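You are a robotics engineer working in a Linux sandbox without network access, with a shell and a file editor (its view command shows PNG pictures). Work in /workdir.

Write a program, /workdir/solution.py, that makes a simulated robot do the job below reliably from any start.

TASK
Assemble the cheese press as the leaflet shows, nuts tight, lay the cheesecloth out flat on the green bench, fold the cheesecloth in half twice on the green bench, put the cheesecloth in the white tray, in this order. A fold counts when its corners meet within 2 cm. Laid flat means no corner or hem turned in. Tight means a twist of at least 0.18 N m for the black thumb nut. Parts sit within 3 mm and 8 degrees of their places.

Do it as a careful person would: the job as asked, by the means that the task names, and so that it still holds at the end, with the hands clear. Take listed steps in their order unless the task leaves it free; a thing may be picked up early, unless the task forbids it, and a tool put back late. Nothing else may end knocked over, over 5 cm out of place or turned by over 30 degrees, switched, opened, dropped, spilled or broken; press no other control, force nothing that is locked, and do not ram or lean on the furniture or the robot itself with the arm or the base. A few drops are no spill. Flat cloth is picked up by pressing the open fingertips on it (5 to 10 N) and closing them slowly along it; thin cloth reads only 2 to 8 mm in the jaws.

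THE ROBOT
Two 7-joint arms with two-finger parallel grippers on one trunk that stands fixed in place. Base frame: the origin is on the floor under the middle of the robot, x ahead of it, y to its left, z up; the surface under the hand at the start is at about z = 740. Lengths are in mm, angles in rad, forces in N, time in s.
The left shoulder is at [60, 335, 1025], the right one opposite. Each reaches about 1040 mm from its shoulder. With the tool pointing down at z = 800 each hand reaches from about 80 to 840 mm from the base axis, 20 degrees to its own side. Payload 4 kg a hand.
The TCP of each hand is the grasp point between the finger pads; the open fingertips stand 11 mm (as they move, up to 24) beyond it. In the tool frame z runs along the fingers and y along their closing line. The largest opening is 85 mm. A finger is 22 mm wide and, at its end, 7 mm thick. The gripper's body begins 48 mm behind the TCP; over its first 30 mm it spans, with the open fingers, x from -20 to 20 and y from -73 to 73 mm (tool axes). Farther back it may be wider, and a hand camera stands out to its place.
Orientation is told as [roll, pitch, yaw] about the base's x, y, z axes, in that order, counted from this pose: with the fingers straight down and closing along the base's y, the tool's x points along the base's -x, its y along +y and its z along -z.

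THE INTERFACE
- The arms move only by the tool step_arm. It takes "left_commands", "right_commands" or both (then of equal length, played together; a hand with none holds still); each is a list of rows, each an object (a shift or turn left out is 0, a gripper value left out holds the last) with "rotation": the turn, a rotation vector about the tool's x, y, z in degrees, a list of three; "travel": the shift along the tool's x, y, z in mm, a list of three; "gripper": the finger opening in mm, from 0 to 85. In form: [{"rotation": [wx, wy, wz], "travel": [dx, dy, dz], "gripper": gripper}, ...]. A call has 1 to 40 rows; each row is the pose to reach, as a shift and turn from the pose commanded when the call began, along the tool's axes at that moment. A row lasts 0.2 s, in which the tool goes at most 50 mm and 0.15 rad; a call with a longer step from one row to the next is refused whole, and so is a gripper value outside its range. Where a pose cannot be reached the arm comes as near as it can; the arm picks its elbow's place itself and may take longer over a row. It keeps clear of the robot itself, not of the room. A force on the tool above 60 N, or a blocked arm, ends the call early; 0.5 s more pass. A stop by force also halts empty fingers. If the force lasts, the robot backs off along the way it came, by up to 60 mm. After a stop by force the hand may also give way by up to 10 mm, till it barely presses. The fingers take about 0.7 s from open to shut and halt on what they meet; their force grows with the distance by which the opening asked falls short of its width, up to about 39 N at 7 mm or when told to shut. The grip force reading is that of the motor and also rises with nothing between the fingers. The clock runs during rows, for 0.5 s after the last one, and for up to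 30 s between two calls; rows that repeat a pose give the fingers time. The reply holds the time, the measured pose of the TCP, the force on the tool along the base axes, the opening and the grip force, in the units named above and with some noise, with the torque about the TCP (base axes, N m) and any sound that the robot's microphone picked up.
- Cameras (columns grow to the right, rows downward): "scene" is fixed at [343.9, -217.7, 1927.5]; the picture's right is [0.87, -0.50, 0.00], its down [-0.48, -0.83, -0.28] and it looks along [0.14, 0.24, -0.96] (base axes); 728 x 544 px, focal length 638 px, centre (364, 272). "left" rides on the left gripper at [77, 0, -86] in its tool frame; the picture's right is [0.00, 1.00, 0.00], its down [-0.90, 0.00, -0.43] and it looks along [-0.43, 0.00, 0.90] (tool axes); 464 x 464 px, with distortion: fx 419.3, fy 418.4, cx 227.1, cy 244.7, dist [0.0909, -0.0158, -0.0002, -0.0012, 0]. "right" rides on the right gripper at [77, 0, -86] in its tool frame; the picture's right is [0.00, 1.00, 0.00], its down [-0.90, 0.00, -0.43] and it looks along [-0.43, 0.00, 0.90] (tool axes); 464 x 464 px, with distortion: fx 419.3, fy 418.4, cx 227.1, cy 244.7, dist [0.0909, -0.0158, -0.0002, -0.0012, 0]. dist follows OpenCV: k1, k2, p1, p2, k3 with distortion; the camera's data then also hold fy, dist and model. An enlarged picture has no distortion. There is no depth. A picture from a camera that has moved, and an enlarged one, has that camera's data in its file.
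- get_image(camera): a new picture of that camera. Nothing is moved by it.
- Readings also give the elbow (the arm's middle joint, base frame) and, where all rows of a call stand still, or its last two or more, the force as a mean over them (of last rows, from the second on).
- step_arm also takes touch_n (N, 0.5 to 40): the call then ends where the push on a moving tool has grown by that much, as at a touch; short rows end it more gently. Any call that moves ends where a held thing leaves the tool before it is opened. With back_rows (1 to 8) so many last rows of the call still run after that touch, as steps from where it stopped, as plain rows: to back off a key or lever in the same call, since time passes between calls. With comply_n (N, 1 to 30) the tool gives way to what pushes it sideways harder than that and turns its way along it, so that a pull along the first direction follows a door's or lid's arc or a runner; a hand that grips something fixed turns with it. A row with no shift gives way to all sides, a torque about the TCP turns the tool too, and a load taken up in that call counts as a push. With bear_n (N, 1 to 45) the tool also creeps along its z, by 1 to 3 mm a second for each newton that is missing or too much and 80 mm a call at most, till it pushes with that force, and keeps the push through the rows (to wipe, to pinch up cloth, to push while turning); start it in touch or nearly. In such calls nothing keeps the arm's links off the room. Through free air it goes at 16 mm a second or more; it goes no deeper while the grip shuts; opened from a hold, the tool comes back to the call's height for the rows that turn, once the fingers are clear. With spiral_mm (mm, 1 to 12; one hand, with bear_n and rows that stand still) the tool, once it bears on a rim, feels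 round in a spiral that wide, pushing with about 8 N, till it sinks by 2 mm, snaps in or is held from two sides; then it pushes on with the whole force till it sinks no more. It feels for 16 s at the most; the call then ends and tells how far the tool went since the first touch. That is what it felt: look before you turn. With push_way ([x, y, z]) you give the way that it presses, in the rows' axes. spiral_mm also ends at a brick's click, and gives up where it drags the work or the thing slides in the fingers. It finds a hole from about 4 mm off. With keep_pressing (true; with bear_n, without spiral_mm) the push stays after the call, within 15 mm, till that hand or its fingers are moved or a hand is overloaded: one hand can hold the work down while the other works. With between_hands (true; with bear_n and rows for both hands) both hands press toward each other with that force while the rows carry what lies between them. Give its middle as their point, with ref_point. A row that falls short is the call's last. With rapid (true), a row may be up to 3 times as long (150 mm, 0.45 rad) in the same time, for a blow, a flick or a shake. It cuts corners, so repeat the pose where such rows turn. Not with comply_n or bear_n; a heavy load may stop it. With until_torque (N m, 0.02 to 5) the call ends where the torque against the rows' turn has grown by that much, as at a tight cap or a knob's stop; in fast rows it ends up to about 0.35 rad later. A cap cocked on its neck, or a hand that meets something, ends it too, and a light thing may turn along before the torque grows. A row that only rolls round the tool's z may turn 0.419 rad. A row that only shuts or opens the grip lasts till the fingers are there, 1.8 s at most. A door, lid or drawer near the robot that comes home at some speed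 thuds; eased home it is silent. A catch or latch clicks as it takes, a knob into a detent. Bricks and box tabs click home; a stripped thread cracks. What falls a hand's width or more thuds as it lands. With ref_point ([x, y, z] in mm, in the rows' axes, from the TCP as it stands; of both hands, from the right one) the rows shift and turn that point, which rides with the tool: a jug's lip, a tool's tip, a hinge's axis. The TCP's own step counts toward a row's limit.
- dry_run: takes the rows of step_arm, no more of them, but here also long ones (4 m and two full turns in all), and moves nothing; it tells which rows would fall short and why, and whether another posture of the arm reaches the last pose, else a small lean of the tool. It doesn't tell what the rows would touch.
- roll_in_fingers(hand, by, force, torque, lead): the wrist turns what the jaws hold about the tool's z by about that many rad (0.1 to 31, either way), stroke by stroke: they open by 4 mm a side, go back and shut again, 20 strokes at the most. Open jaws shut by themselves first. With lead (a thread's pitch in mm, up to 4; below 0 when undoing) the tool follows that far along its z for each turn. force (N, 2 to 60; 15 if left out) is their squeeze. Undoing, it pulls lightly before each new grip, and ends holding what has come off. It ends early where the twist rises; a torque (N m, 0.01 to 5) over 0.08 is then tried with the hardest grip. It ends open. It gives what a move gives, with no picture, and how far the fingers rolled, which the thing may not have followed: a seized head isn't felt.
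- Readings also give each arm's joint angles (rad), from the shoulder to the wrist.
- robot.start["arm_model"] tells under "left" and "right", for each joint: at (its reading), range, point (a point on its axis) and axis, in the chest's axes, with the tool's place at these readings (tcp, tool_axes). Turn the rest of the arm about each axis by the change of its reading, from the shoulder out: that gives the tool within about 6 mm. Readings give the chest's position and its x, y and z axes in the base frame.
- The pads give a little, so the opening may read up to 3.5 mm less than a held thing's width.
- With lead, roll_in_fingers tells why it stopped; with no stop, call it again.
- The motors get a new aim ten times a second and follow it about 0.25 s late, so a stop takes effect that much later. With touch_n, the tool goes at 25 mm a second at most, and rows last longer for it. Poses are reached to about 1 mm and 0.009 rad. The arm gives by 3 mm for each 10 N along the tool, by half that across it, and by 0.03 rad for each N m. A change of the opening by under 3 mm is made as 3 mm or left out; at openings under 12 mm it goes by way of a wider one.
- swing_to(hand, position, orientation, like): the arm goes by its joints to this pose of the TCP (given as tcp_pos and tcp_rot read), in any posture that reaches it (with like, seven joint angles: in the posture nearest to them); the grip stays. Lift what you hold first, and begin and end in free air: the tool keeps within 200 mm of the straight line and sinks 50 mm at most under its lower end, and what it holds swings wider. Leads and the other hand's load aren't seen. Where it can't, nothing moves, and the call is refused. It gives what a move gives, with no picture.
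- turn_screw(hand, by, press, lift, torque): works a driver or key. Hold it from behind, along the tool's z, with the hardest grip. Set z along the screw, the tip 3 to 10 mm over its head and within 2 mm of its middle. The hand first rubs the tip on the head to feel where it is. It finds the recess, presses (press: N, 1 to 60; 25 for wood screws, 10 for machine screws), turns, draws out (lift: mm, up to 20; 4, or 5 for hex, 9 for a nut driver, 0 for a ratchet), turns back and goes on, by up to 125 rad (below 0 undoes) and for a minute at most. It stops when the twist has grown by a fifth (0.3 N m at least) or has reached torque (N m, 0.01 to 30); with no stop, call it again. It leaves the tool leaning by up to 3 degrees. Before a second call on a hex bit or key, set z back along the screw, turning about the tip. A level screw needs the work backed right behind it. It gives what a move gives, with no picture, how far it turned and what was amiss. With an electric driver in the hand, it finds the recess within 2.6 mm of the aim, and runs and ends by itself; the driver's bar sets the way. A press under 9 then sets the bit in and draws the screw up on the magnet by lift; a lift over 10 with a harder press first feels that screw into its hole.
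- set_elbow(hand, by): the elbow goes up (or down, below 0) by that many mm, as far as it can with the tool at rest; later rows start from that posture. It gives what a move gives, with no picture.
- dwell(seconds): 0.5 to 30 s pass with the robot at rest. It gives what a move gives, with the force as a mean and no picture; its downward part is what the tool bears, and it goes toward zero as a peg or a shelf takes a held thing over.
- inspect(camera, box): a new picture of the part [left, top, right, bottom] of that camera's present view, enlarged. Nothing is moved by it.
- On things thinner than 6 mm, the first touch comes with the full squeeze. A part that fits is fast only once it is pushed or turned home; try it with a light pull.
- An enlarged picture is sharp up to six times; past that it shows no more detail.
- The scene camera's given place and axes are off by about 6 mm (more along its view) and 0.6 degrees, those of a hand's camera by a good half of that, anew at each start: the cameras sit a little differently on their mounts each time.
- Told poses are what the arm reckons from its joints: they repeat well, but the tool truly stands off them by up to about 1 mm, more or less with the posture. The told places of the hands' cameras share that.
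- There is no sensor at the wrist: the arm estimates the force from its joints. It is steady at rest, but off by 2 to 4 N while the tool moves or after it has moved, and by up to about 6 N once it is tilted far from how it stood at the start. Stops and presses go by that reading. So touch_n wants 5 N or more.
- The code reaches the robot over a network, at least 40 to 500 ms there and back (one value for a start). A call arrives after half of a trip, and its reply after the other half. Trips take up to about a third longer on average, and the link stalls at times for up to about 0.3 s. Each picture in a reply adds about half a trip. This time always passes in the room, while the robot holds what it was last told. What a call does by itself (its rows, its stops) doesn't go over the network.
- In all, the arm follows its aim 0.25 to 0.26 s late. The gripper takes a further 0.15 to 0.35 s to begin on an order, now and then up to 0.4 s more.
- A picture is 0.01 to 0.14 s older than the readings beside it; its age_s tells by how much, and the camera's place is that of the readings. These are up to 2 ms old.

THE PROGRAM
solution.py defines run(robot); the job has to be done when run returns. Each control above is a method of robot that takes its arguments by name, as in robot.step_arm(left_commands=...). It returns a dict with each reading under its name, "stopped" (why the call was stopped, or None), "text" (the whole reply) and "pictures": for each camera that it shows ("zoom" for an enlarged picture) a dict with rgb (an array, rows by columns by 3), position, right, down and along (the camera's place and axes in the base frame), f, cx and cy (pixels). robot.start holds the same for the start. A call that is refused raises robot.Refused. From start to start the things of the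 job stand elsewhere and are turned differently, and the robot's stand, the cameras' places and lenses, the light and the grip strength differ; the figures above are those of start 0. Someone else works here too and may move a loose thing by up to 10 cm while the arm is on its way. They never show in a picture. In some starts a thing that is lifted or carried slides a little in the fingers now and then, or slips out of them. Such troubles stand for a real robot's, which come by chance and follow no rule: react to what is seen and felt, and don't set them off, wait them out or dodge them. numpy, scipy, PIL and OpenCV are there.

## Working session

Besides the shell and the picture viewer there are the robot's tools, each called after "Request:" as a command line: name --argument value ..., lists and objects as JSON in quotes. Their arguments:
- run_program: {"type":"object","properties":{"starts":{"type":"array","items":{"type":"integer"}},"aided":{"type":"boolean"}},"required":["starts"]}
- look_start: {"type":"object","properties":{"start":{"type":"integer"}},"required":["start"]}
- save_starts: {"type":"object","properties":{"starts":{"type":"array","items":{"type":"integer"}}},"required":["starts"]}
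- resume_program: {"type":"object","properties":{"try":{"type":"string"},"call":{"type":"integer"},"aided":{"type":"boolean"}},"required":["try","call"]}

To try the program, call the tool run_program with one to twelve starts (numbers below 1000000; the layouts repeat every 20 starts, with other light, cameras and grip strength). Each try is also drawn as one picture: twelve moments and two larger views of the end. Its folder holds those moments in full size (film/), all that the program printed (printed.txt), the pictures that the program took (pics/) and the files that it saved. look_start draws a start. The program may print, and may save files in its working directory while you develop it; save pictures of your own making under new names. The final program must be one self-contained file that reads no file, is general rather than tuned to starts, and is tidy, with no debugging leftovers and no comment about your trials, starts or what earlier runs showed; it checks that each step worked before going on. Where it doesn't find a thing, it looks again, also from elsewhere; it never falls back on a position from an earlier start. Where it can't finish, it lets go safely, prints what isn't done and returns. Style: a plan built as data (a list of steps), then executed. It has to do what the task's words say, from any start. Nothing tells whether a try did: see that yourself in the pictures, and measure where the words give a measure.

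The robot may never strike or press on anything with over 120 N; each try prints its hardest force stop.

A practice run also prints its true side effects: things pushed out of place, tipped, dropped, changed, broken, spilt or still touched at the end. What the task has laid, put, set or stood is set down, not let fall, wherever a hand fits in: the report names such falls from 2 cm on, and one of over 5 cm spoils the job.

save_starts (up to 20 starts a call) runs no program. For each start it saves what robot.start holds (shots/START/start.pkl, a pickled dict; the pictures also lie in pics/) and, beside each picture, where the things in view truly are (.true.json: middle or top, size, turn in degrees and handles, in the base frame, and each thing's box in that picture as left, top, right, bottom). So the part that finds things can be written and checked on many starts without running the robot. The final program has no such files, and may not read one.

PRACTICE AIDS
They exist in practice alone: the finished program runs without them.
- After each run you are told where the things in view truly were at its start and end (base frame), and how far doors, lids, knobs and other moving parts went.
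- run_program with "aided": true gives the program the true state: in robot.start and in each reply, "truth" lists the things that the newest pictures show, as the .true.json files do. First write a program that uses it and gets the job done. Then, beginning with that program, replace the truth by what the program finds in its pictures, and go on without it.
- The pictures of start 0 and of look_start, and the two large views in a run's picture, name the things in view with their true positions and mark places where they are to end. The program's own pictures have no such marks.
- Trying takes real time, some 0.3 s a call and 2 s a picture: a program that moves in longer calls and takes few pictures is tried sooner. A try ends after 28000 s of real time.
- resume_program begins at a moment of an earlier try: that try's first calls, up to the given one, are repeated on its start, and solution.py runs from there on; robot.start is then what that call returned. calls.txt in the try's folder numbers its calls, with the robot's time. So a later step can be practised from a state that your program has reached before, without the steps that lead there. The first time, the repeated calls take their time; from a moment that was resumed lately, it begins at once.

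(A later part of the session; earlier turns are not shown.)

View /workdir/v/a.png

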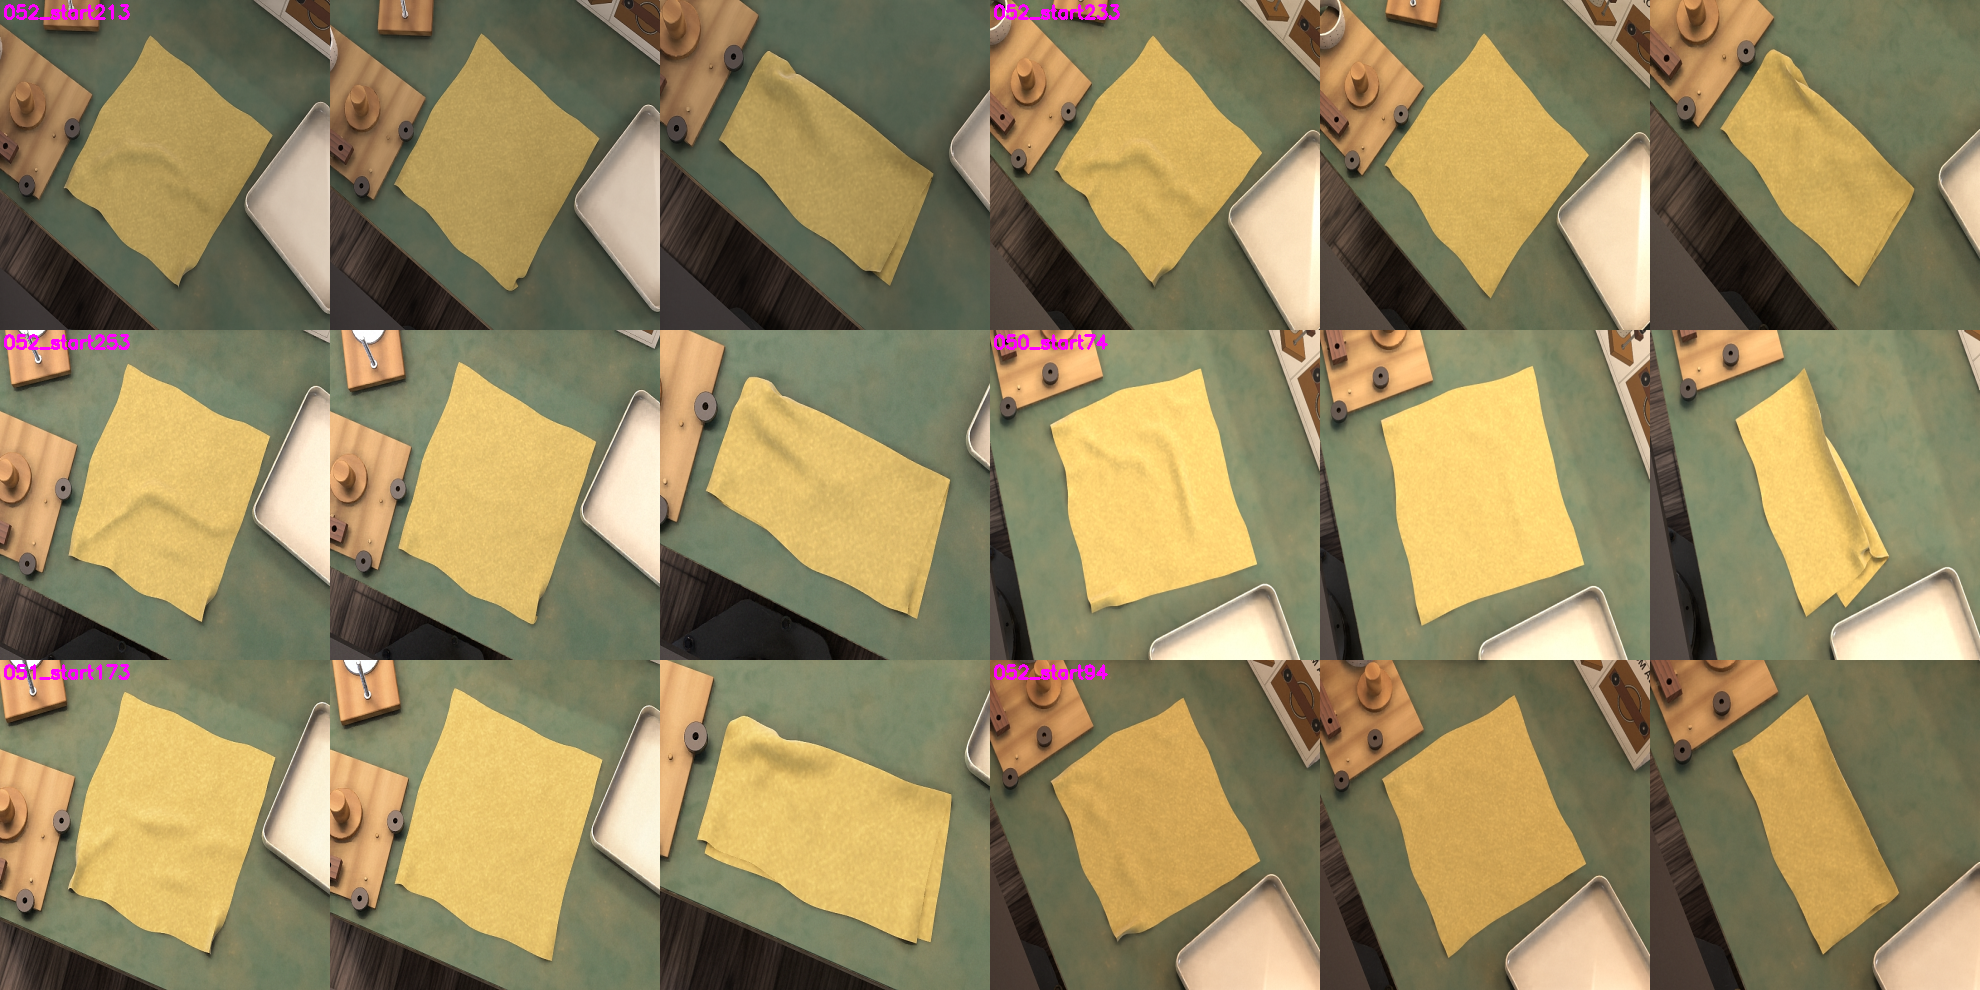

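```bash
cd /workdir; ls; ls dev; wc -l dev/*.py; cat dev/10_core.py
```

```text
__pycache__
dev
pics
runs
shots
solution.py
start0
v
10_core.py
20_vision.py
25_models.py
30_parts.py
35_job.py
40_press.py
50_cloth.py
80_exec.py
aid.py
base0.py
build.sh
cdev.py
cl.py
cl2.py
counter
cs.sh
cs2.sh
dims.py
grid.py
main_c1.py
main_c10.py
main_c11.py
main_c12.py
main_c13.py
main_c14.py
main_c15.py
main_c16.py
main_c17.py
main_c18.py
main_c19.py
main_c2.py
main_c20.py
main_c21.py
main_c3.py
main_c4.py
main_c5.py
main_c6.py
main_c7.py
main_c8.py
main_c9.py
main_data.py
main_k1.py
main_p1.py
main_p2.py
main_p3.py
main_p4.py
main_p5.py
main_p6.py
main_r1.py
main_r2.py
main_r3.py
main_r4.py
mock.py
nip.py
old_50_cloth.py
show.py
sum.sh
tools.py
trace.py
   307 dev/10_core.py
    91 dev/20_vision.py
   269 dev/25_models.py
    26 dev/30_parts.py
    78 dev/35_job.py
   403 dev/40_press.py
   214 dev/50_cloth.py
    45 dev/80_exec.py
    51 dev/aid.py
    39 dev/base0.py
    33 dev/cdev.py
    49 dev/cl.py
    31 dev/cl2.py
    36 dev/dims.py
    14 dev/grid.py
    32 dev/main_c1.py
    41 dev/main_c10.py
    24 dev/main_c11.py
    27 dev/main_c12.py
    43 dev/main_c13.py
    31 dev/main_c14.py
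    25 dev/main_c15.py
    47 dev/main_c16.py
    22 dev/main_c17.py
    19 dev/main_c18.py
    62 dev/main_c19.py
    51 dev/main_c2.py
    18 dev/main_c20.py
    18 dev/main_c21.py
    50 dev/main_c3.py
    70 dev/main_c4.py
    19 dev/main_c5.py
    85 dev/main_c6.py
    83 dev/main_c7.py
    40 dev/main_c8.py
    57 dev/main_c9.py
    37 dev/main_data.py
    27 dev/main_k1.py
    42 dev/main_p1.py
    16 dev/main_p2.py
    30 dev/main_p3.py
    35 dev/main_p4.py
    46 dev/main_p5.py
    11 dev/main_p6.py
    21 dev/main_r1.py
    40 dev/main_r2.py
     8 dev/main_r3.py
    25 dev/main_r4.py
    36 dev/mock.py
   106 dev/nip.py
   216 dev/old_50_cloth.py
     5 dev/show.py
    35 dev/tools.py
    47 dev/trace.py
  3333 total
"""Assemble the cheese press, then spread, fold and put away the cheesecloth.

Lengths are in mm and angles in rad, in the robot's base frame unless a name says otherwise.
"""
import math
from dataclasses import dataclass, field

import cv2
import numpy as np
from scipy import ndimage
from scipy.optimize import least_squares
from scipy.spatial.transform import Rotation

PI = math.pi
HANDS = ("left", "right")
SIDE = {"left": 1.0, "right": -1.0}
UP = np.array([0.0, 0.0, 1.0])
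FINGERS_DOWN = np.diag([-1.0, 1.0, -1.0])
BENCH = 740.0
TRAVEL_Z = 975.0


class Trouble(Exception):
    """A step did not work out; it may be tried again."""


# ---------------------------------------------------------------- geometry

def vec(*values):
    return np.array(values, float)


def norm(v):
    return float(np.linalg.norm(v))


def unit(v):
    return np.asarray(v, float) / max(norm(v), 1e-9)


def at_height(point, z):
    return vec(point[0], point[1], z)


def heading(v):
    return math.atan2(v[1], v[0])


def along(angle):
    return vec(math.cos(angle), math.sin(angle), 0.0)


def wrap(angle, period=2 * PI):
    return (angle + period / 2) % period - period / 2


def turned(rotvec):
    return Rotation.from_rotvec(rotvec).as_matrix()


def about_z(angle):
    return turned(UP * angle)


def rotvec_of(matrix):
    return Rotation.from_matrix(matrix).as_rotvec()


def swing(a, b):
    """The smallest rotation, as a vector, that takes direction a to direction b."""
    axis = np.cross(a, b)
    return unit(axis) * math.atan2(norm(axis), float(np.dot(a, b)))


@dataclass
class Frame:
    """A rigid placement: origin p, and the axes as the columns of R."""
    p: np.ndarray
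    R: np.ndarray = field(default_factory=lambda: np.eye(3))

    def __matmul__(self, other):
        return Frame(self.p + self.R @ other.p, self.R @ other.R)

    def inverse(self):
        return Frame(-self.R.T @ self.p, self.R.T)

    def place(self, points):
        return np.asarray(points, float) @ self.R.T + self.p

    def local(self, points):
        return (np.asarray(points, float) - self.p) @ self.R

    def nudged(self, step):
        return Frame(self.p + step[:3], turned(step[3:6]) @ self.R)

    @property
    def yaw(self):
        return heading(self.R[:, 0])

    @property
    def tilt(self):
        return math.acos(min(1.0, abs(self.R[2, 2])))


@dataclass
class Pose:
    """A tool pose. Its yaw is not wrapped: 0 and 2 pi are the two ends of the wrist's travel."""
    p: np.ndarray
    yaw: float = PI
    lean: np.ndarray = field(default_factory=lambda: np.zeros(3))

    @staticmethod
    def of(frame, near_yaw):
        lean = swing(-UP, frame.R[:, 2])
        yaw = heading((turned(-lean) @ frame.R @ FINGERS_DOWN)[:, 0])
        return Pose(frame.p.copy(), near_yaw + wrap(yaw - near_yaw), lean)

    @property
    def frame(self):
        return Frame(self.p, turned(self.lean) @ about_z(self.yaw) @ FINGERS_DOWN)

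    def shifted(self, shift):
        return Pose(self.p + shift, self.yaw, self.lean)

    def at(self, z):
        return Pose(at_height(self.p, z), self.yaw, self.lean)

    def toward(self, other, share):
        return Pose(self.p + (other.p - self.p) * share, self.yaw + (other.yaw - self.yaw) * share,
                    self.lean + (other.lean - self.lean) * share)


def shoulder(hand):
    return vec(60.0, 335.0 * SIDE[hand], 1025.0)


def easy_yaw(hand, point):
    """The yaw at which the wrist is in the middle of its travel over this point."""
    return PI + heading(point - shoulder(hand))


def nearest_yaw(yaw, wanted, period=2 * PI):
    return wanted + wrap(yaw - wanted, period)


def stretch(hand, pose):
    """How far the wrist is from the shoulder in this pose."""
    return norm(pose.p - 310 * pose.frame.R[:, 2] - shoulder(hand))


def within_reach(hand, pose):
    """The pose, leaning toward the shoulder or away from it as far as the arm needs."""
    inward = np.cross(UP, unit(at_height(shoulder(hand) - pose.p, 0)))
    way = inward if stretch(hand, pose) > 500 else -inward
    for angle in np.arange(0, 1.2, 0.02):
        leaning = Pose(pose.p, pose.yaw, pose.lean + way * angle)
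        if 248 < stretch(hand, leaning) < 724:
            break
    return leaning


# ---------------------------------------------------------------- the arms

class Arms:
    """Moves the two arms in base-frame poses and keeps their latest readings."""

    def __init__(self, robot):
        self.robot = robot
        self.reading = robot.start
        self.aim = {}
        for hand in HANDS:
            self.resync(hand)

    def call(self, name, **arguments):
        try:
            reply = getattr(self.robot, name)(**arguments)
        except self.robot.Refused as refusal:
            raise Trouble(f"{name} was refused: {refusal}") from refusal
        if "left_tcp_pos" in reply:
            self.reading = reply
        return reply

    def tool(self, hand):
        turn = Rotation.from_euler("xyz", self.reading[hand + "_tcp_rot"]).as_matrix()
        return Frame(vec(*self.reading[hand + "_tcp_pos"]), turn @ FINGERS_DOWN)

    def joints(self, hand):
        return vec(*self.reading[hand + "_joint angles"])

    def gap(self, hand):
        return float(self.reading[hand + "_finger_gap"])

    def force(self, hand):
        return vec(*self.reading.get(hand + "_mean force", self.reading[hand + "_ft_force"]))

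    def resync(self, hand):
        """Takes the measured pose as the aim. The last joint tells how far the wrist is wound."""
        tool = self.tool(hand)
        self.aim[hand] = Pose.of(tool, easy_yaw(hand, tool.p) - SIDE[hand] * self.joints(hand)[6])

    def rows(self, hand, poses, grips=None):
        start = self.aim[hand].frame.inverse()
        rows = []
        for i, pose in enumerate(poses):
            step = start @ pose.frame
            rows.append({"travel": step.p.tolist(), "rotation": np.degrees(rotvec_of(step.R)).tolist()})
            if grips is not None and grips[i] is not None:
                rows[-1]["gripper"] = float(grips[i])
        return rows

    def play(self, paths, grips=None, **options):
        """Runs one pose a row for each hand in paths. Returns why it was stopped, or None."""
        for first in range(0, len(next(iter(paths.values()))), 40):
            part = slice(first, first + 40)
            commands = {hand + "_commands": self.rows(hand, path[part], grips and grips[part])
                        for hand, path in paths.items()}
            reply = self.call("step_arm", **commands, **options)
            stopped = reply["stopped"] or ("out of reach" if "out of reach" in reply["text"] else None)
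            for hand, path in paths.items():
                self.aim[hand] = path[part][-1]
                if stopped or "bear_n" in options:
                    self.resync(hand)
            if stopped:
                return stopped
        return None

    def trace(self, routes, speed):
        """Cuts routes (equally many way poses for each hand) into rows."""
        paths = {hand: [] for hand in routes}
        here = {hand: self.aim[hand] for hand in routes}
        for goals in zip(*routes.values()):
            count = 1
            for hand, goal in zip(routes, goals):
                turn = abs(goal.yaw - here[hand].yaw) + norm(goal.lean - here[hand].lean)
                count = max(count, math.ceil(norm(goal.p - here[hand].p) / (0.2 * speed)), math.ceil(turn / 0.14))
            for hand, goal in zip(routes, goals):
                paths[hand] += [here[hand].toward(goal, (i + 1) / count) for i in range(count)]
                here[hand] = goal
        return paths

    def move_both(self, routes, speed=230.0, grip=None, rest=0, **options):
        paths = self.trace(routes, speed)
        paths = {hand: path + path[-1:] * rest for hand, path in paths.items()}
        count = len(next(iter(paths.values())))
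        return self.play(paths, None if grip is None else [grip] * count, **options)

    def move(self, hand, *route, **options):
        return self.move_both({hand: route}, **options)

    def grip(self, hand, opening):
        return self.play({hand: [self.aim[hand]] * 2}, [opening] * 2)

    def settle(self, hand, pose):
        """Goes to the pose and takes out what the readings show of the remaining error."""
        self.move(hand, pose, speed=100)
        for _ in range(3):
            tool, aim = Pose.of(self.tool(hand), pose.yaw), self.aim[hand]
            if norm((tool.p - pose.p)[:2]) < 0.3 and abs(tool.yaw - pose.yaw) < 0.003:
                return
            self.move(hand, Pose(aim.p + pose.p - tool.p, aim.yaw + pose.yaw - tool.yaw, aim.lean))

    def lower(self, hand, z, touch=7.0, speed=25.0):
        """Feels its way straight down to z. Returns how far above z it ended."""
        self.move(hand, self.aim[hand].at(z), speed=speed, touch_n=touch)
        return self.tool(hand).p[2] - z

    def press_down(self, paths, force, grips=None, **options):
        """Runs the paths while the hands push down with this force."""
        frame = self.aim[next(iter(paths))].frame
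        return self.play(paths, grips, bear_n=force, push_way=(frame.R.T @ -UP).tolist(), **options)

    def crossing(self, hand, pose, height):
        """A route to the pose that goes up to this height, across and down."""
        here = self.aim[hand]
        top = [here.at(max(here.p[2], height)), pose.at(max(pose.p[2], height))]
        return [within_reach(hand, way) for way in top] + [pose]

    def travel(self, hand, pose, height=TRAVEL_Z, **options):
        stopped = self.move(hand, *self.crossing(hand, pose, height), **options)
        if stopped and norm(self.tool(hand).p - pose.p) > 8:
            raise Trouble(f"the {hand} hand did not get through: {stopped}")

    def swing(self, hand, pose):
        """Goes to the pose by the joints, through free air, and ends with the elbow a little outward."""
        bearing = SIDE[hand] * heading(pose.p - shoulder(hand))
        twist = SIDE[hand] * (pose.yaw - easy_yaw(hand, pose.p))
        turn = Rotation.from_matrix(pose.frame.R @ FINGERS_DOWN).as_euler("xyz")
        self.call("swing_to", hand=hand, position=pose.p.tolist(), orientation=turn.tolist(),
                  like=[-bearing - 0.5, 0.6, -0.7, 1.4, 0.35, 1.3, -twist - 0.3])
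        self.resync(hand)

    def rise(self, height, hands=HANDS):
        low = [hand for hand in hands if self.aim[hand].p[2] < height - 5]
        if low:
            self.move_both({hand: [within_reach(hand, self.aim[hand].at(height))] for hand in low})

    def park(self, hands=HANDS):
        """Takes the arms out of the scene camera's way."""
        spots = {hand: Pose(vec(400, 620 * SIDE[hand], 1020), PI + 0.7 * SIDE[hand]) for hand in hands}
        away = [hand for hand in hands if norm(self.aim[hand].p - spots[hand].p) > 8]
        self.rise(TRAVEL_Z, away)
        for hand in sorted(away, key=lambda hand: self.aim[hand].p[0]):
            try:
                self.swing(hand, spots[hand])
            except Trouble:
                self.move(hand, within_reach(hand, self.aim[hand].shifted(vec(0, 200 * SIDE[hand], 0))))
                self.swing(hand, spots[hand])
```

```bash
cd /workdir; cat dev/50_cloth.py; cat dev/80_exec.py
```

```text
# ---------------------------------------------------------------- the cloth: seeing it

CLOTH = 310.0
CLOTH_TOP = BENCH + 3
CORNERS = ((1, -1), (1, 1), (-1, 1), (-1, -1))


@dataclass
class Sheet:
    """The cloth from above: its outline, and the rectangle that fits it, with x about away from the robot."""
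    outline: np.ndarray
    frame: Frame
    size: np.ndarray

    @staticmethod
    def of(outline):
        yaw = wrap(math.radians(cv2.minAreaRect(outline[:, :2].astype(np.float32))[2]), PI / 2)
        frame = Frame(outline.mean(axis=0), about_z(yaw))
        for _ in range(3):
            local, turns, ends = frame.local(outline), [], []
            for axis in (0, 1):
                across = local[:, 1 - axis]
                middle = np.abs(across) < 0.8 * np.percentile(np.abs(across), 90)
                for side in (-1, 1):
                    edge = middle & (local[:, axis] * side > 0)
                    slope, end = np.polyfit(across[edge], local[edge, axis], 1)
                    turns.append((slope if axis else -slope, edge.sum()))
                    ends.append(end)
            ends = np.reshape(ends, (2, 2))
            turn = np.average([turn for turn, _ in turns], weights=[count ** 2.0 for _, count in turns])
            frame = frame @ Frame(vec(*ends.mean(axis=1), 0), about_z(turn))
        return Sheet(outline, frame, ends[:, 1] - ends[:, 0])

    @property
    def corners(self):
        """Far right, far left, near left and near right."""
        local = self.frame.local(self.outline)[:, :2]
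        return self.outline[[np.argmax(local @ signs) for signs in CORNERS]]

    @property
    def area(self):
        return cv2.contourArea(self.outline[:, :2].astype(np.float32))

    def span(self, axis, place):
        """The two ends of the cloth along one of its axes, on the line that is this far from its middle."""
        local = self.frame.local(self.outline)
        halves = [local[local[:, axis] * side > 0] for side in (-1, 1)]
        misses = [np.abs(half[:, 1 - axis] - place) for half in halves]
        return [self.frame.place(half[miss < miss.min() + 15].mean(axis=0)) for half, miss in zip(halves, misses)]

    def corner_way(self, corner):
        """The direction that halves the cloth's angle at this corner, pointing in."""
        offsets = self.outline - corner
        distance = np.linalg.norm(offsets, axis=1)
        ways = (offsets / np.maximum(distance, 1)[:, None])[(distance > 15) & (distance < 42)]
        sides = np.cross(ways.mean(axis=0), ways)[:, 2] > 0
        return heading(unit(ways[sides].mean(axis=0)) + unit(ways[~sides].mean(axis=0)))


def cloth_mask(view):
    tints = view.bench_tints(1.2)
    return cleaned((tints[..., 1] < -0.15) & (-tints[..., 1] > 0.62 * tints[..., 0]), 5)


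def cloth_outline(view):
    for contour in contours_of(cloth_mask(view))[:1]:
        outline = view.on_level(contour, CLOTH_TOP)
        if cv2.contourArea(outline[:, :2].astype(np.float32)) > 0.1 * CLOTH ** 2:
            return outline
    raise Trouble("the cloth was not found")


def see_cloth(job):
    rough = cloth_outline(job.survey())
    low, high = rough.min(axis=0), rough.max(axis=0)
    return Sheet.of(cloth_outline(job.zoom((low + high) / 2, *((high - low)[:2] / 2 + 30))))


def find_lane(job, back, ahead, half_width, wanted):
    """The frame near the wanted point that has most bare bench round this rectangle, and that margin."""
    room = job.room(cv2.dilate(cloth_mask(job.overview), np.ones((7, 7), np.uint8)))
    spots = [(x, y) for x in np.arange(-back, ahead + 1, (back + ahead) / 24) for y in (-half_width, half_width)]
    spots += [(x, y) for x in (-back, 0, ahead) for y in np.linspace(-half_width, half_width, 25)]
    distance = np.linalg.norm(GROUND - at_height(wanted, BENCH), axis=-1)
    choices = []
    for yaw in np.radians(np.arange(-20, 21, 4)):
        shifts = (about_z(yaw)[:2, :2] @ np.transpose(spots)).T / GRID
        spare = np.min([ndimage.shift(room, -shift, order=0, cval=-50) for shift in shifts], axis=0)
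        rating = np.minimum(spare, 16) - 0.0008 * distance ** 2 - 12 * abs(yaw)
        choices.append((rating.max(), GROUND.reshape(-1, 3)[rating.argmax()], yaw, spare.flat[rating.argmax()]))
    _, place, yaw, spare = max(choices, key=lambda choice: choice[0])
    return Frame(place, about_z(yaw)), spare


# ---------------------------------------------------------------- the cloth: holding it

TIP = fingertip(0)


def tips_at(hand, point, yaw, lean=np.zeros(3)):
    """The pose in which the shut fingertips are at the point, leaning more if the arm needs that."""
    lean = within_reach(hand, Pose(point + turned(lean) @ UP * TIP, yaw, lean)).lean
    return Pose(point + turned(lean) @ UP * TIP, yaw, lean)


@dataclass
class Nip:
    """A hand's place at a ridge of cloth: where its shut fingertips are, and which way is out across the ridge.

    camera is 1 or -1 for the way along the ridge that the hand's camera is on; splay leans the wrist that way.
    """
    point: np.ndarray
    out: float
    camera: float
    splay: float = 0.0

    def pose(self, hand, roll=0.0):
        """With a roll, the wrist leans inward across the ridge."""
        ridge = along(self.out + self.camera * PI / 2)
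        yaw = nearest_yaw(heading(ridge) + PI, easy_yaw(hand, self.point))
        lean = turned(np.cross(along(self.out), UP) * roll) @ turned(np.cross(UP, ridge) * self.splay)
        level = Pose.of(Frame(self.point, lean @ about_z(yaw) @ FINGERS_DOWN), yaw)
        return tips_at(hand, self.point, level.yaw, level.lean)

    def moved(self, outward=0.0, up=0.0):
        return Nip(self.point + along(self.out) * outward + UP * up, self.out, self.camera, self.splay)

    def toward(self, other, share):
        return Nip(self.point + (other.point - self.point) * share, self.out + wrap(other.out - self.out) * share,
                   self.camera, self.splay + (other.splay - self.splay) * share)


def posed(nips, outward=0.0, up=0.0, roll=0.0):
    return {hand: nip.moved(outward, up).pose(hand, roll) for hand, nip in nips.items()}


def carry(job, *stages, **options):
    """Moves the hands together through stages, each of which has a pose for every one of them."""
    job.arms.move_both({hand: [stage[hand] for stage in stages] for hand in stages[0]}, **options)


def come_over(job, poses, opening):
    """Brings the hands through free air to a little above these poses."""
    arms = job.arms
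    middle = np.mean([pose.p for pose in poses.values()], axis=0)
    for hand in sorted(poses, key=lambda hand: -poses[hand].p[0]):
        if norm((arms.aim[hand].p - poses[hand].p)[:2]) > 200:
            arms.rise(TRAVEL_Z, [hand])
            aside = poses[hand].shifted(unit(at_height(poses[hand].p - middle, 0)) * 30)
            arms.swing(hand, within_reach(hand, aside.at(TRAVEL_Z)))
    carry(job, {hand: pose.shifted(UP * 60) for hand, pose in poses.items()}, grip=opening)


def pinch(job, nips, opening, force, sweep=False, thickness=0.0, step=6):
    """Presses the open fingers on the cloth and shuts them slowly.

    With sweep the inner finger stays put. The hand rolls so that it stands higher than the outer one by thickness.
    """
    def pose(hand, gap, reach):
        shut = nips[hand].moved((gap - opening) / 2 * sweep, thickness / 2).pose(hand, -thickness / (max(gap, 14) + 7))
        return shut.shifted(UP * 11 * math.sin(norm(shut.lean)) + shut.frame.R[:, 2] * (TIP - reach))

    arms, reach = job.arms, fingertip(opening)
    touch = {hand: pose(hand, opening, reach) for hand in nips}
    come_over(job, touch, opening)
    carry(job, *({hand: touch[hand].shifted(UP * rise) for hand in nips} for rise in (40, 8, 4, 1)), grip=opening)
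    arms.play({hand: [arms.aim[hand]] * 4 for hand in nips}, bear_n=force)
    gaps = [*np.linspace(opening, 14, math.ceil((opening - 14) / step) + 1)[1:], 0, 0, 0, 0]
    for _ in range(4):
        paths = {hand: [pose(hand, gap, 0.3 * reach + 0.7 * fingertip(gap + step)).shifted(arms.aim[hand].p - touch[hand].p)
                        for gap in gaps] for hand in nips}
        if not arms.play(paths, gaps, bear_n=force):
            break
        left = max(arms.gap(hand) for hand in nips)
        touch = {hand: pose(hand, left, 0.3 * reach + 0.7 * fingertip(left)) for hand in nips}
        gaps = [gap for gap in gaps if gap < left - 3 or gap == 0]
    check_holding(job, nips)


def check_holding(job, hands=HANDS):
    for hand in hands:
        if not 0.7 < job.arms.gap(hand) < 16:
            raise Trouble(f"the {hand} hand does not hold the cloth")


def scoop(job, nips, opening=44.0, force=8.0, outside=4.0, thickness=0.0):
    """One finger pins the cloth near its edge and the other pushes the edge up against it. Returns the holds."""
    pinch(job, {hand: nip.moved(outside - opening / 2) for hand, nip in nips.items()}, opening, force, True, thickness)
    return {hand: nip.moved(outside - opening) for hand, nip in nips.items()}


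def open_along(job, ways, opening):
    """Opens the fingers while each hand moves its way by half the opening."""
    arms = job.arms
    gaps = [*np.linspace(14, opening, math.ceil((opening - 14) / 8) + 1), opening]
    arms.play({hand: [arms.aim[hand].shifted(way * gap / 2) for gap in gaps] for hand, way in ways.items()}, gaps)


def lift_off(job, hands=HANDS, by=34.0):
    arms = job.arms
    carry(job, {hand: within_reach(hand, arms.aim[hand].shifted(UP * by)) for hand in hands}, speed=100)


def pat(job, nips, strokes, force=5.0):
    """Brings the shut fingertips down on the cloth by way of these (outward, up) places."""
    def stage(outward, up):
        return {hand: nip.moved(outward, up + 11 * abs(math.sin(nip.splay))).pose(hand) for hand, nip in nips.items()}

    arms = job.arms
    carry(job, stage(strokes[0][0], 40), grip=0, rest=3)
    carry(job, *(stage(*stroke) for stroke in strokes), speed=70)
    arms.play({hand: [arms.aim[hand]] * 4 for hand in nips}, bear_n=force)


# ---------------------------------------------------------------- carrying out a plan

@dataclass
class Step:
    """One step of the plan. Its action checks its own result and raises Trouble if that is not right."""
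    name: str
    action: object
    arguments: tuple = ()
    tries: int = 4


def recover(job):
    """Sets down what is carried and takes the hands up, open, from wherever they were stopped."""
    arms = job.arms
    for hand in HANDS:
        arms.resync(hand)
    if job.carried is not None:
        part = job.carried[0]
        arms.grip("left", 0)
        if arms.gap("left") > part.width - 3.5:
            set_down(job)
        job.carried = None
    if "right_still pressing with" in arms.reading:
        release_base(job)
    for hand in HANDS:
        if arms.tool(hand).p[2] < 930:
            arms.grip(hand, min(85.0, max(arms.gap(hand) + 14, 30)))
            arms.move(hand, within_reach(hand, arms.aim[hand].at(950)), speed=120)


def attempt(job, step):
    """Tries a step till it works or its tries are used up. Returns whether it worked."""
    for _ in range(step.tries):
        try:
            step.action(job, *step.arguments)
            return True
        except Trouble as trouble:
            print(f"{step.name}: {trouble}")
        try:
            recover(job)
        except Trouble as trouble:
            print(f"clearing up: {trouble}")
    return False
```

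```bash
cd /workdir; cat dev/nip.py; cat dev/cdev.py; cat dev/aid.py; cat dev/main_c21.py
```

```text
def zs(job,tag,cam='right'):
    r=job.arms.call('get_image',camera=cam); _k[0]+=1; Image.fromarray(r['pictures'][cam]['rgb'][90:410,67:387]).save(f's{_k[0]:02d}_{tag}.png')
def report(job,tag):
    s=see_cloth(job); K=truecorners(); D=K-K.mean(0); D=D@s.frame.R; print(tag,I(s.size),'SPREAD',spreadof(K),'x',I(D[:,0]),'y',I(D[:,1]),'z',I(K[:,2]-740)); return s
def Q(job): print(' q',*[job.arms.joints(h).round(1).tolist() for h in HANDS])
def axes(s): return [at_height(c,BENCH) for c in s.corners],s.frame.R[:,0],s.frame.R[:,1]
def variant():
    f='/workdir/dev/counter'; v=int(open(f).read()); open(f,'w').write(str(v+1)); return v
def flatrep(tag):
    K=truecorners(); F=Frame((K[0]+K[1])/2,about_z(heading(K[1]-K[0])-PI/2)); L=F.local(K)
    print(tag,'w',round(norm(K[1]-K[0])),'K2',I(L[2]),'K3',I(L[3]))
def line(lane,held,half,x,z,out,roll=0.0,splay=None):
    return {h:Nip(lane.place(vec(x,half*SIDE[h],z)),lane.yaw+out,n.camera,n.splay if splay is None else splay).pose(h,roll) for h,n in held.items()}
def spread_side(job,s,lane):
    C=dict(zip(HANDS,s.corners[2:])); N={}
    for h in HANDS:
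        o=s.corner_way(C[h])-SIDE[h]*PI/4+PI
        N[h]=Nip(at_height(C[h],BENCH)+along(o-SIDE[h]*PI/2)*6,o,-SIDE[h])
    held=scoop(job,N,40,7,3); half=CLOTH/2-36
    near=lane.local((held['left'].point+held['right'].point)/2)[0]
    def L(x,z,d=0,r=0): return {h:Nip(lane.place(vec(x,(half-d)*SIDE[h],z)),lane.yaw+SIDE[h]*PI/2,-SIDE[h],-r).pose(h) for h in HANDS}
    carry(job,posed(held,0,36),speed=100)
    carry(job,L(near+40,135,5),L(40,320),L(200,320,0,.2),speed=200,rest=1); check_holding(job)
    carry(job,L(200,296,0,.2),L(-20,46),L(-70,13),L(-141,11),speed=150,rest=1)
    carry(job,L(-146,3),speed=80)
    open_along(job,{h:lane.R[:,1]*SIDE[h] for h in HANDS},46); lift_off(job); zs(job,'s'); flatrep('s0')
def stretch_pair(job,A,B,by=14,inset=9,yaws=None):
    """left presses at A, right at B"""
    g=job.arms; u=unit(at_height(A-B,0)); P={'left':A,'right':B}
    N={h:tips_at(h,at_height(P[h],BENCH),easy_yaw(h,P[h])) for h in HANDS}
    come_over(job,N,0); carry(job,*[{h:N[h].shifted(UP*z) for h in HANDS} for z in(20,8,3)],grip=0)
    g.play({h:[g.aim[h]]*4 for h in HANDS},bear_n=5)
    g.play({h:[g.aim[h].shifted(u*SIDE[h]*by*k/5) for k in(1,2,3,4,5,5)] for h in HANDS},bear_n=5); lift_off(job)
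def fold_h(job,s,strip,op=48,half=128,depth=24,drag=50,roll=.55,side=0):
    g=job.arms; o=s.frame.yaw
    l,r=(np.mean(s.span(0,y),axis=0) for y in(122,-122)); a=(heading(l-r)-PI/2+o)/2
    F=Frame(at_height((l+r)/2,BENCH+2),about_z(a)); held={h:Nip(F.place(vec(0,half*SIDE[h],0)),a,-SIDE[h]) for h in HANDS}
    pinch(job,held,op,8)
    half+=2; L=CLOTH/2+8-depth; end=CLOTH/4-depth
    carry(job,line(F,held,half,0,23,0),line(F,held,half,0,188,0),speed=130); check_holding(job)
    P=lambda back,z,sh=0: line(strip,held,half,end-back,z,0,-roll*sh)
    carry(job,P(L+drag,190),speed=130,rest=2); check_holding(job)
    carry(job,P(L+drag,L+15),P(20+.6*drag,45,.7),P(12,12,1),P(0,8,1),speed=120,rest=1)
    ah=strip.R[:,0]
    open_along(job,dict.fromkeys(HANDS,ah+UP*math.sin(roll)),30)
    g.move_both({h:[g.aim[h].shifted(ah*14),within_reach(h,g.aim[h].shifted(ah*24+UP*30))] for h in HANDS},speed=100)
def state2(job,tag,s,cam):
    zs(job,tag,cam); K=truecorners(); D=(K-K.mean(0))@s.frame.R; print(' ',tag,'x',I(D[:,0]),'y',I(D[:,1]),'z',I(K[:,2]-740))
def brush(job,nips,op,way,force=6):
    g=job.arms
    P={h:n.pose(h) for h,n in nips.items()}
    P={h:p.shifted(UP*11*math.sin(norm(p.lean))+p.frame.R[:,2]*(TIP-fingertip(op))) for h,p in P.items()}
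    carry(job,*[{h:P[h].shifted(UP*z) for h in P} for z in(30,8,4,1)],grip=op)
    g.play({h:[g.aim[h]]*4 for h in P},bear_n=force)
    g.play({h:[g.aim[h].shifted(way*k/6) for k in(1,2,3,4,5,6,6)] for h in P},bear_n=force)
    lift_off(job,P,20)
def opened(nip,hand,op,up=0):
    p=nip.moved(0,up).pose(hand); return p.shifted(UP*11*math.sin(norm(p.lean))+p.frame.R[:,2]*(TIP-fingertip(op)))
def state3(job,tag,s,cam):
    zs(job,tag,cam); K=truecorners(); D=s.frame.local(K); print(' ',tag,'x',I(D[:,0]),'y',I(D[:,1]),'z',I(K[:,2]-740))
def shut(job,nip,hand,a,b,force=None,up=1):
    g=job.arms; G=[*np.linspace(a,max(b,14),math.ceil((a-max(b,14))/6)+1)[1:]]+[b]*(4 if b==0 else 2); at=a
    for _ in range(4):
        if force:
            off=g.aim[hand].p-opened(nip,hand,at).p
            P=[opened(nip,hand,x) for x in G]; P=[p.shifted(off+p.frame.R[:,2]*0.3*(fingertip(x)-fingertip(at))) for p,x in zip(P,G)]
            r=g.play({hand:P},G,bear_n=force)
        else: r=g.play({hand:[opened(nip,hand,x,up) for x in G]},G)
        if not r: return
        at=g.gap(hand); G=[x for x in G if x<at-3 or x==b]
def fold_mid(job,s,fin,op,lift,drag,nop=70,inset=18,far='right',near='left'):
    g=job.arms; C,X,Y=axes(s); o=s.frame.yaw-PI/2
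    m=np.mean([np.mean(s.frame.local(np.array(s.span(1,x)))[:,1]) for x in(-45,0,45)]); E,F=(at_height(p,BENCH+2) for p in s.span(0,m))
    E,F=(p+Y*(m-s.frame.local(p)[1]) for p in(E,F))
    held={far:Nip(F-X*fin,o,1,.27),near:Nip(E+X*inset,o,-1,.28)}
    at=lambda h,d: Nip(held[h].point+X*d,o,held[h].camera,held[h].splay)
    come_over(job,posed(held),nop); carry(job,{near:opened(held[near],near,nop,45)})
    pinch(job,{far:held[far]},op,8)
    for d in(0,drag/2,drag):
        carry(job,{far:at(far,d).moved(0,lift).pose(far),near:opened(at(near,d),near,nop,45)},speed=50); state3(job,'far',s,near)
    n=at(near,drag)
    carry(job,*[{near:opened(n,near,nop,z),far:at(far,drag).moved(0,3).pose(far)} for z in(8,4,1)],speed=80); zs(job,'mid',near)
    shut(job,n,near,nop,0)
    state3(job,'held',s,near)
    D={far:op/2,near:24}; L={h:156-D[h] for h in D}
    carry(job,{h:at(h,drag).moved(0,30).pose(h) for h in held},speed=130)
    st=lambda x,u,z,v: {h:held[h].moved(-78+x+u*L[h],z+v*L[h]).pose(h) for h in held}
    carry(job,st(78,0,56,1),speed=130); check_holding(job); state2(job,'hang',s,near)
    carry(job,st(-57,0,56,1),speed=130,rest=2)
    carry(job,st(-57,0,22,1),st(-50,1,45,0),st(-12,1,12,0),st(0,1,6,0),speed=120,rest=1)
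    g.play({h:[g.aim[h]]*3 for h in HANDS},[30]*3)
    lift_off(job); zs(job,'off',near)
    held[near]=Nip(held[near].point+X*4,o,1,-.28); held[far]=Nip(F-X*20,o,1,.24)
    return {h:n.moved(L[h]-78,-2) for h,n in held.items()},D
def transfer(job,s,tray,spine,D,land=104):
    g=job.arms; C,X,Y=axes(s); o=s.frame.yaw-PI/2; ty=wrap(tray.yaw,PI/2); T=along(ty); d=max(D.values())
    held=scoop(job,spine,d+10,7,d+3,1.5); L={h:156-D[h] for h in D}
    zs(job,'t','left')
    base={h:n.moved(7-L[h]).point for h,n in held.items()}; mid=np.mean(list(base.values()),0); turn=wrap(ty-o+PI)
    def st(m,turn,u,z,v): return {h:Nip(at_height(m,z+v*L[h])+about_z(turn)@(base[h]-mid)-along(o+turn)*u*L[h],o+turn,n.camera,n.splay).pose(h) for h,n in held.items()}
    carry(job,posed(held,0,33),speed=80)
    carry(job,st(mid+along(o)*60,0,0,800,1),speed=110); check_holding(job,held); state2(job,'h',s,'left')
    P=lambda x,u,z,v: st(tray.p+T*x,turn,u,744+z,v)
    carry(job,st(mid+along(o)*60,turn/2,0,805,1),P(-land,0,62,1),speed=130,rest=3); check_holding(job,held)
    carry(job,P(-land,0,18,1),P(-land+45,0,-6,1),P(-117,1,48,0),P(-76,1,14,0),P(-64,1,9,0),speed=100,rest=1); state2(job,'laid',s,'left')
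    g.play({h:[g.aim[h]]*3 for h in HANDS},[30]*3); lift_off(job,held,70)
def cheat_calibrate(job):
    T=job.arms.reading
    v=job.survey(); T=job.arms.reading if 'truth' in job.arms.reading else job.arms.robot.start
    for kind,name,pts in((BASE,'cheese press base',[vec(x,0,23) for x in(-72,72)]),(TRAY,'white tray',[vec(x,0,30) for x in(-110,110)])):
        t=(thing(job.arms.robot.start,name) or thing(job.arms.robot.start,'cloth tray'))[0]; t={**t,'centre':t.get('centre',t.get('top'))}; seen=find_from_afar(v,kind,vec(*t['centre']),60)[0]
        true=Frame(at_height(t['centre'],BENCH),about_z(nearest_yaw(math.radians(t['yaw']),seen.yaw,kind.period)))
        job.scene.remount(np.zeros(6)); px=[job.scene.pixels(seen.place(p)) for p in pts]
        for p,u in zip(pts,px):
            job.scene.remount(job.mounts['scene']); job.add_landmark(job.scene.on_level(u,true.place(p)[2]),true.place(p))
        v.remount(np.zeros(6))
    return true
LAST=[None]
_call2=Arms.call
def _keepreply(self,name,**k):
    r=_call2(self,name,**k)
    if r.get('pictures') and 'truth' in r: LAST[0]=r
    return r
Arms.call=_keepreply
_zoom=Job.zoom
def _z(self,*a):
    v=_zoom(self,*a); _k[0]+=1; Image.fromarray(v.rgb).save(f's{_k[0]:02d}_z.png'); return v
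Job.zoom=_z
def truecorners():
    c=thing(LAST[0],'cheesecloth'); return np.array(c[0]['own_corners']) if c else np.zeros((4,3))
def spreadof(K): return round(max(norm((a-b)[:2]) for a in K for b in K))
def I(v): return np.rint(v).astype(int).tolist()
def gaps(job): return [job.arms.gap(h) for h in HANDS]
_ch=check_holding
def check_holding(job,hands=HANDS):
    print(' g',*[job.arms.gap(h) for h in hands]); _ch(job,hands)
def hang(job,tag,hands=HANDS):
    for h in hands: hsnap(job.arms,tag+h,h)
    K=truecorners(); g=job.arms; m=np.mean([g.tool(h).place(UP*24) for h in HANDS],0); return K-m
import pickle
from PIL import Image
np.set_printoptions(precision=1,suppress=True,linewidth=200)
def proj(c,P):
    d=np.asarray(P,float)-c['position']; z=d@c['along']
    return np.stack([c['cx']+c['f']*(d@c['right'])/z,c['cy']+c['f']*(d@c['down'])/z],-1)
def things(T):
    if isinstance(T,dict): T=T.get('scene',T)
    if isinstance(T,dict): T=T['things']
    return T
def thing(r,n):
    return [t for t in things(r['truth']) if t['name']==n]
_k=[0]
def snap(g,name,c,half=220,z=760):
    sc=g.robot.start['pictures']['scene'] if 'scene' in g.robot.start['pictures'] else SC[0]
    P=np.array([[c[0]+a*half,c[1]+b*half,z] for a in(-1,1) for b in(-1,1)]); u=proj(sc,P)
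    box=np.clip([*u.min(0),*u.max(0)],0,[728,544,728,544])
    r=g.call('inspect',camera='scene',box=[int(x) for x in box])
    _k[0]+=1; Image.fromarray(r['pictures']['zoom']['rgb']).save(f's{_k[0]:02d}_{name}.png')
    return r
SC=[None]
def hsnap(g,name,h):
    r=g.call('get_image',camera=h)
    _k[0]+=1; Image.fromarray(r['pictures'][h]['rgb']).save(f's{_k[0]:02d}_{name}.png')
    return r
def state(g,tag,hands=HANDS):
    print(tag,'t',g.reading['time_s'],*[f"{h[0]}: {g.tool(h).p} F{g.force(h)} gap {g.gap(h)} grip {g.reading[h+'_grasp_force']}" for h in hands], g.reading['stopped'] or '')
import os,re
def startno():
    m=re.search(r'start(\d+)',os.getcwd()); return int(m.group(1)) if m else -1
def cloth(r):
    c=thing(r,'cheesecloth')
    if not c: print('no cloth'); return None
    c=c[0]; print('   cloth',np.array(c['own_corners']).astype(int).tolist(),'top',c['top_z'],'open',c['lies_open']); return np.array(c['own_corners'])
import builtins
_log=open('log.txt','a')
def print(*a,**k):
    builtins.print(*a,file=_log,**k); _log.flush()
_call=Arms.call
def _logged(self,name,**k):
    try: r=_call(self,name,**k)
    except Trouble as e:
        print('  !!',e); raise
    self.ncall=getattr(self,'ncall',0)+1
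    if 'left_tcp_pos' in r:
        extra=[l for l in r['text'].split('\n') if not re.match(r'(left_|right_|chest|time_s|(left|right) joints allow)',l)]
        extra=[l.split('; the commanded')[0] for l in extra if 'as much as was asked' not in l and 'amount asked' not in l and not l.startswith('picture')]
        if extra: print(f'  #{self.ncall} {name}:',' | '.join(extra)[:400])
        if any('short' in l for l in extra): print('     q',np.array(r['left_joint angles']).round(2).tolist(),np.array(r['right_joint angles']).round(2).tolist())
    return r
Arms.call=_logged
def run(robot):
    job=Job(robot); g=job.arms; n=startno(); v=VAR[n]
    print('V',v)
    tray=cheat_calibrate(job)
    try:
        s=see_cloth(job); lane,sp=find_lane(job,160,175,157,vec(480,0,0))
        spread_side(job,s,lane); s=see_cloth(job); C,X,Y=axes(s)
        stretch_pair(job,C[1]+(-X-Y)*14,C[3]+(X+Y)*8)
        s=see_cloth(job); flatrep('s1')
        strip,sp=find_lane(job,85,100,172,vec(420,0,0))
        fold_h(job,s,strip)
        s=see_cloth(job); K=truecorners(); print('F1',I(s.size),'miss',I((K[0]-K[3])@s.frame.R),I((K[1]-K[2])@s.frame.R))
        spine=fold_mid(job,s,*v)
        s=report(job,'F2')
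        transfer(job,s,tray,*spine); report(job,'TRAY')
    except Trouble as t:
        print('TROUBLE',t); g.move_both({h:[g.aim[h]]*3 for h in HANDS},grip=40); job.survey()
VAR=dict(zip((213,233,253,74,94,193,76),[(30,48,3,40),(30,48,3,80),(30,48,20,60),(22,48,10,80),(38,48,10,60),(22,40,40,60),(30,40,10,100)]))
```

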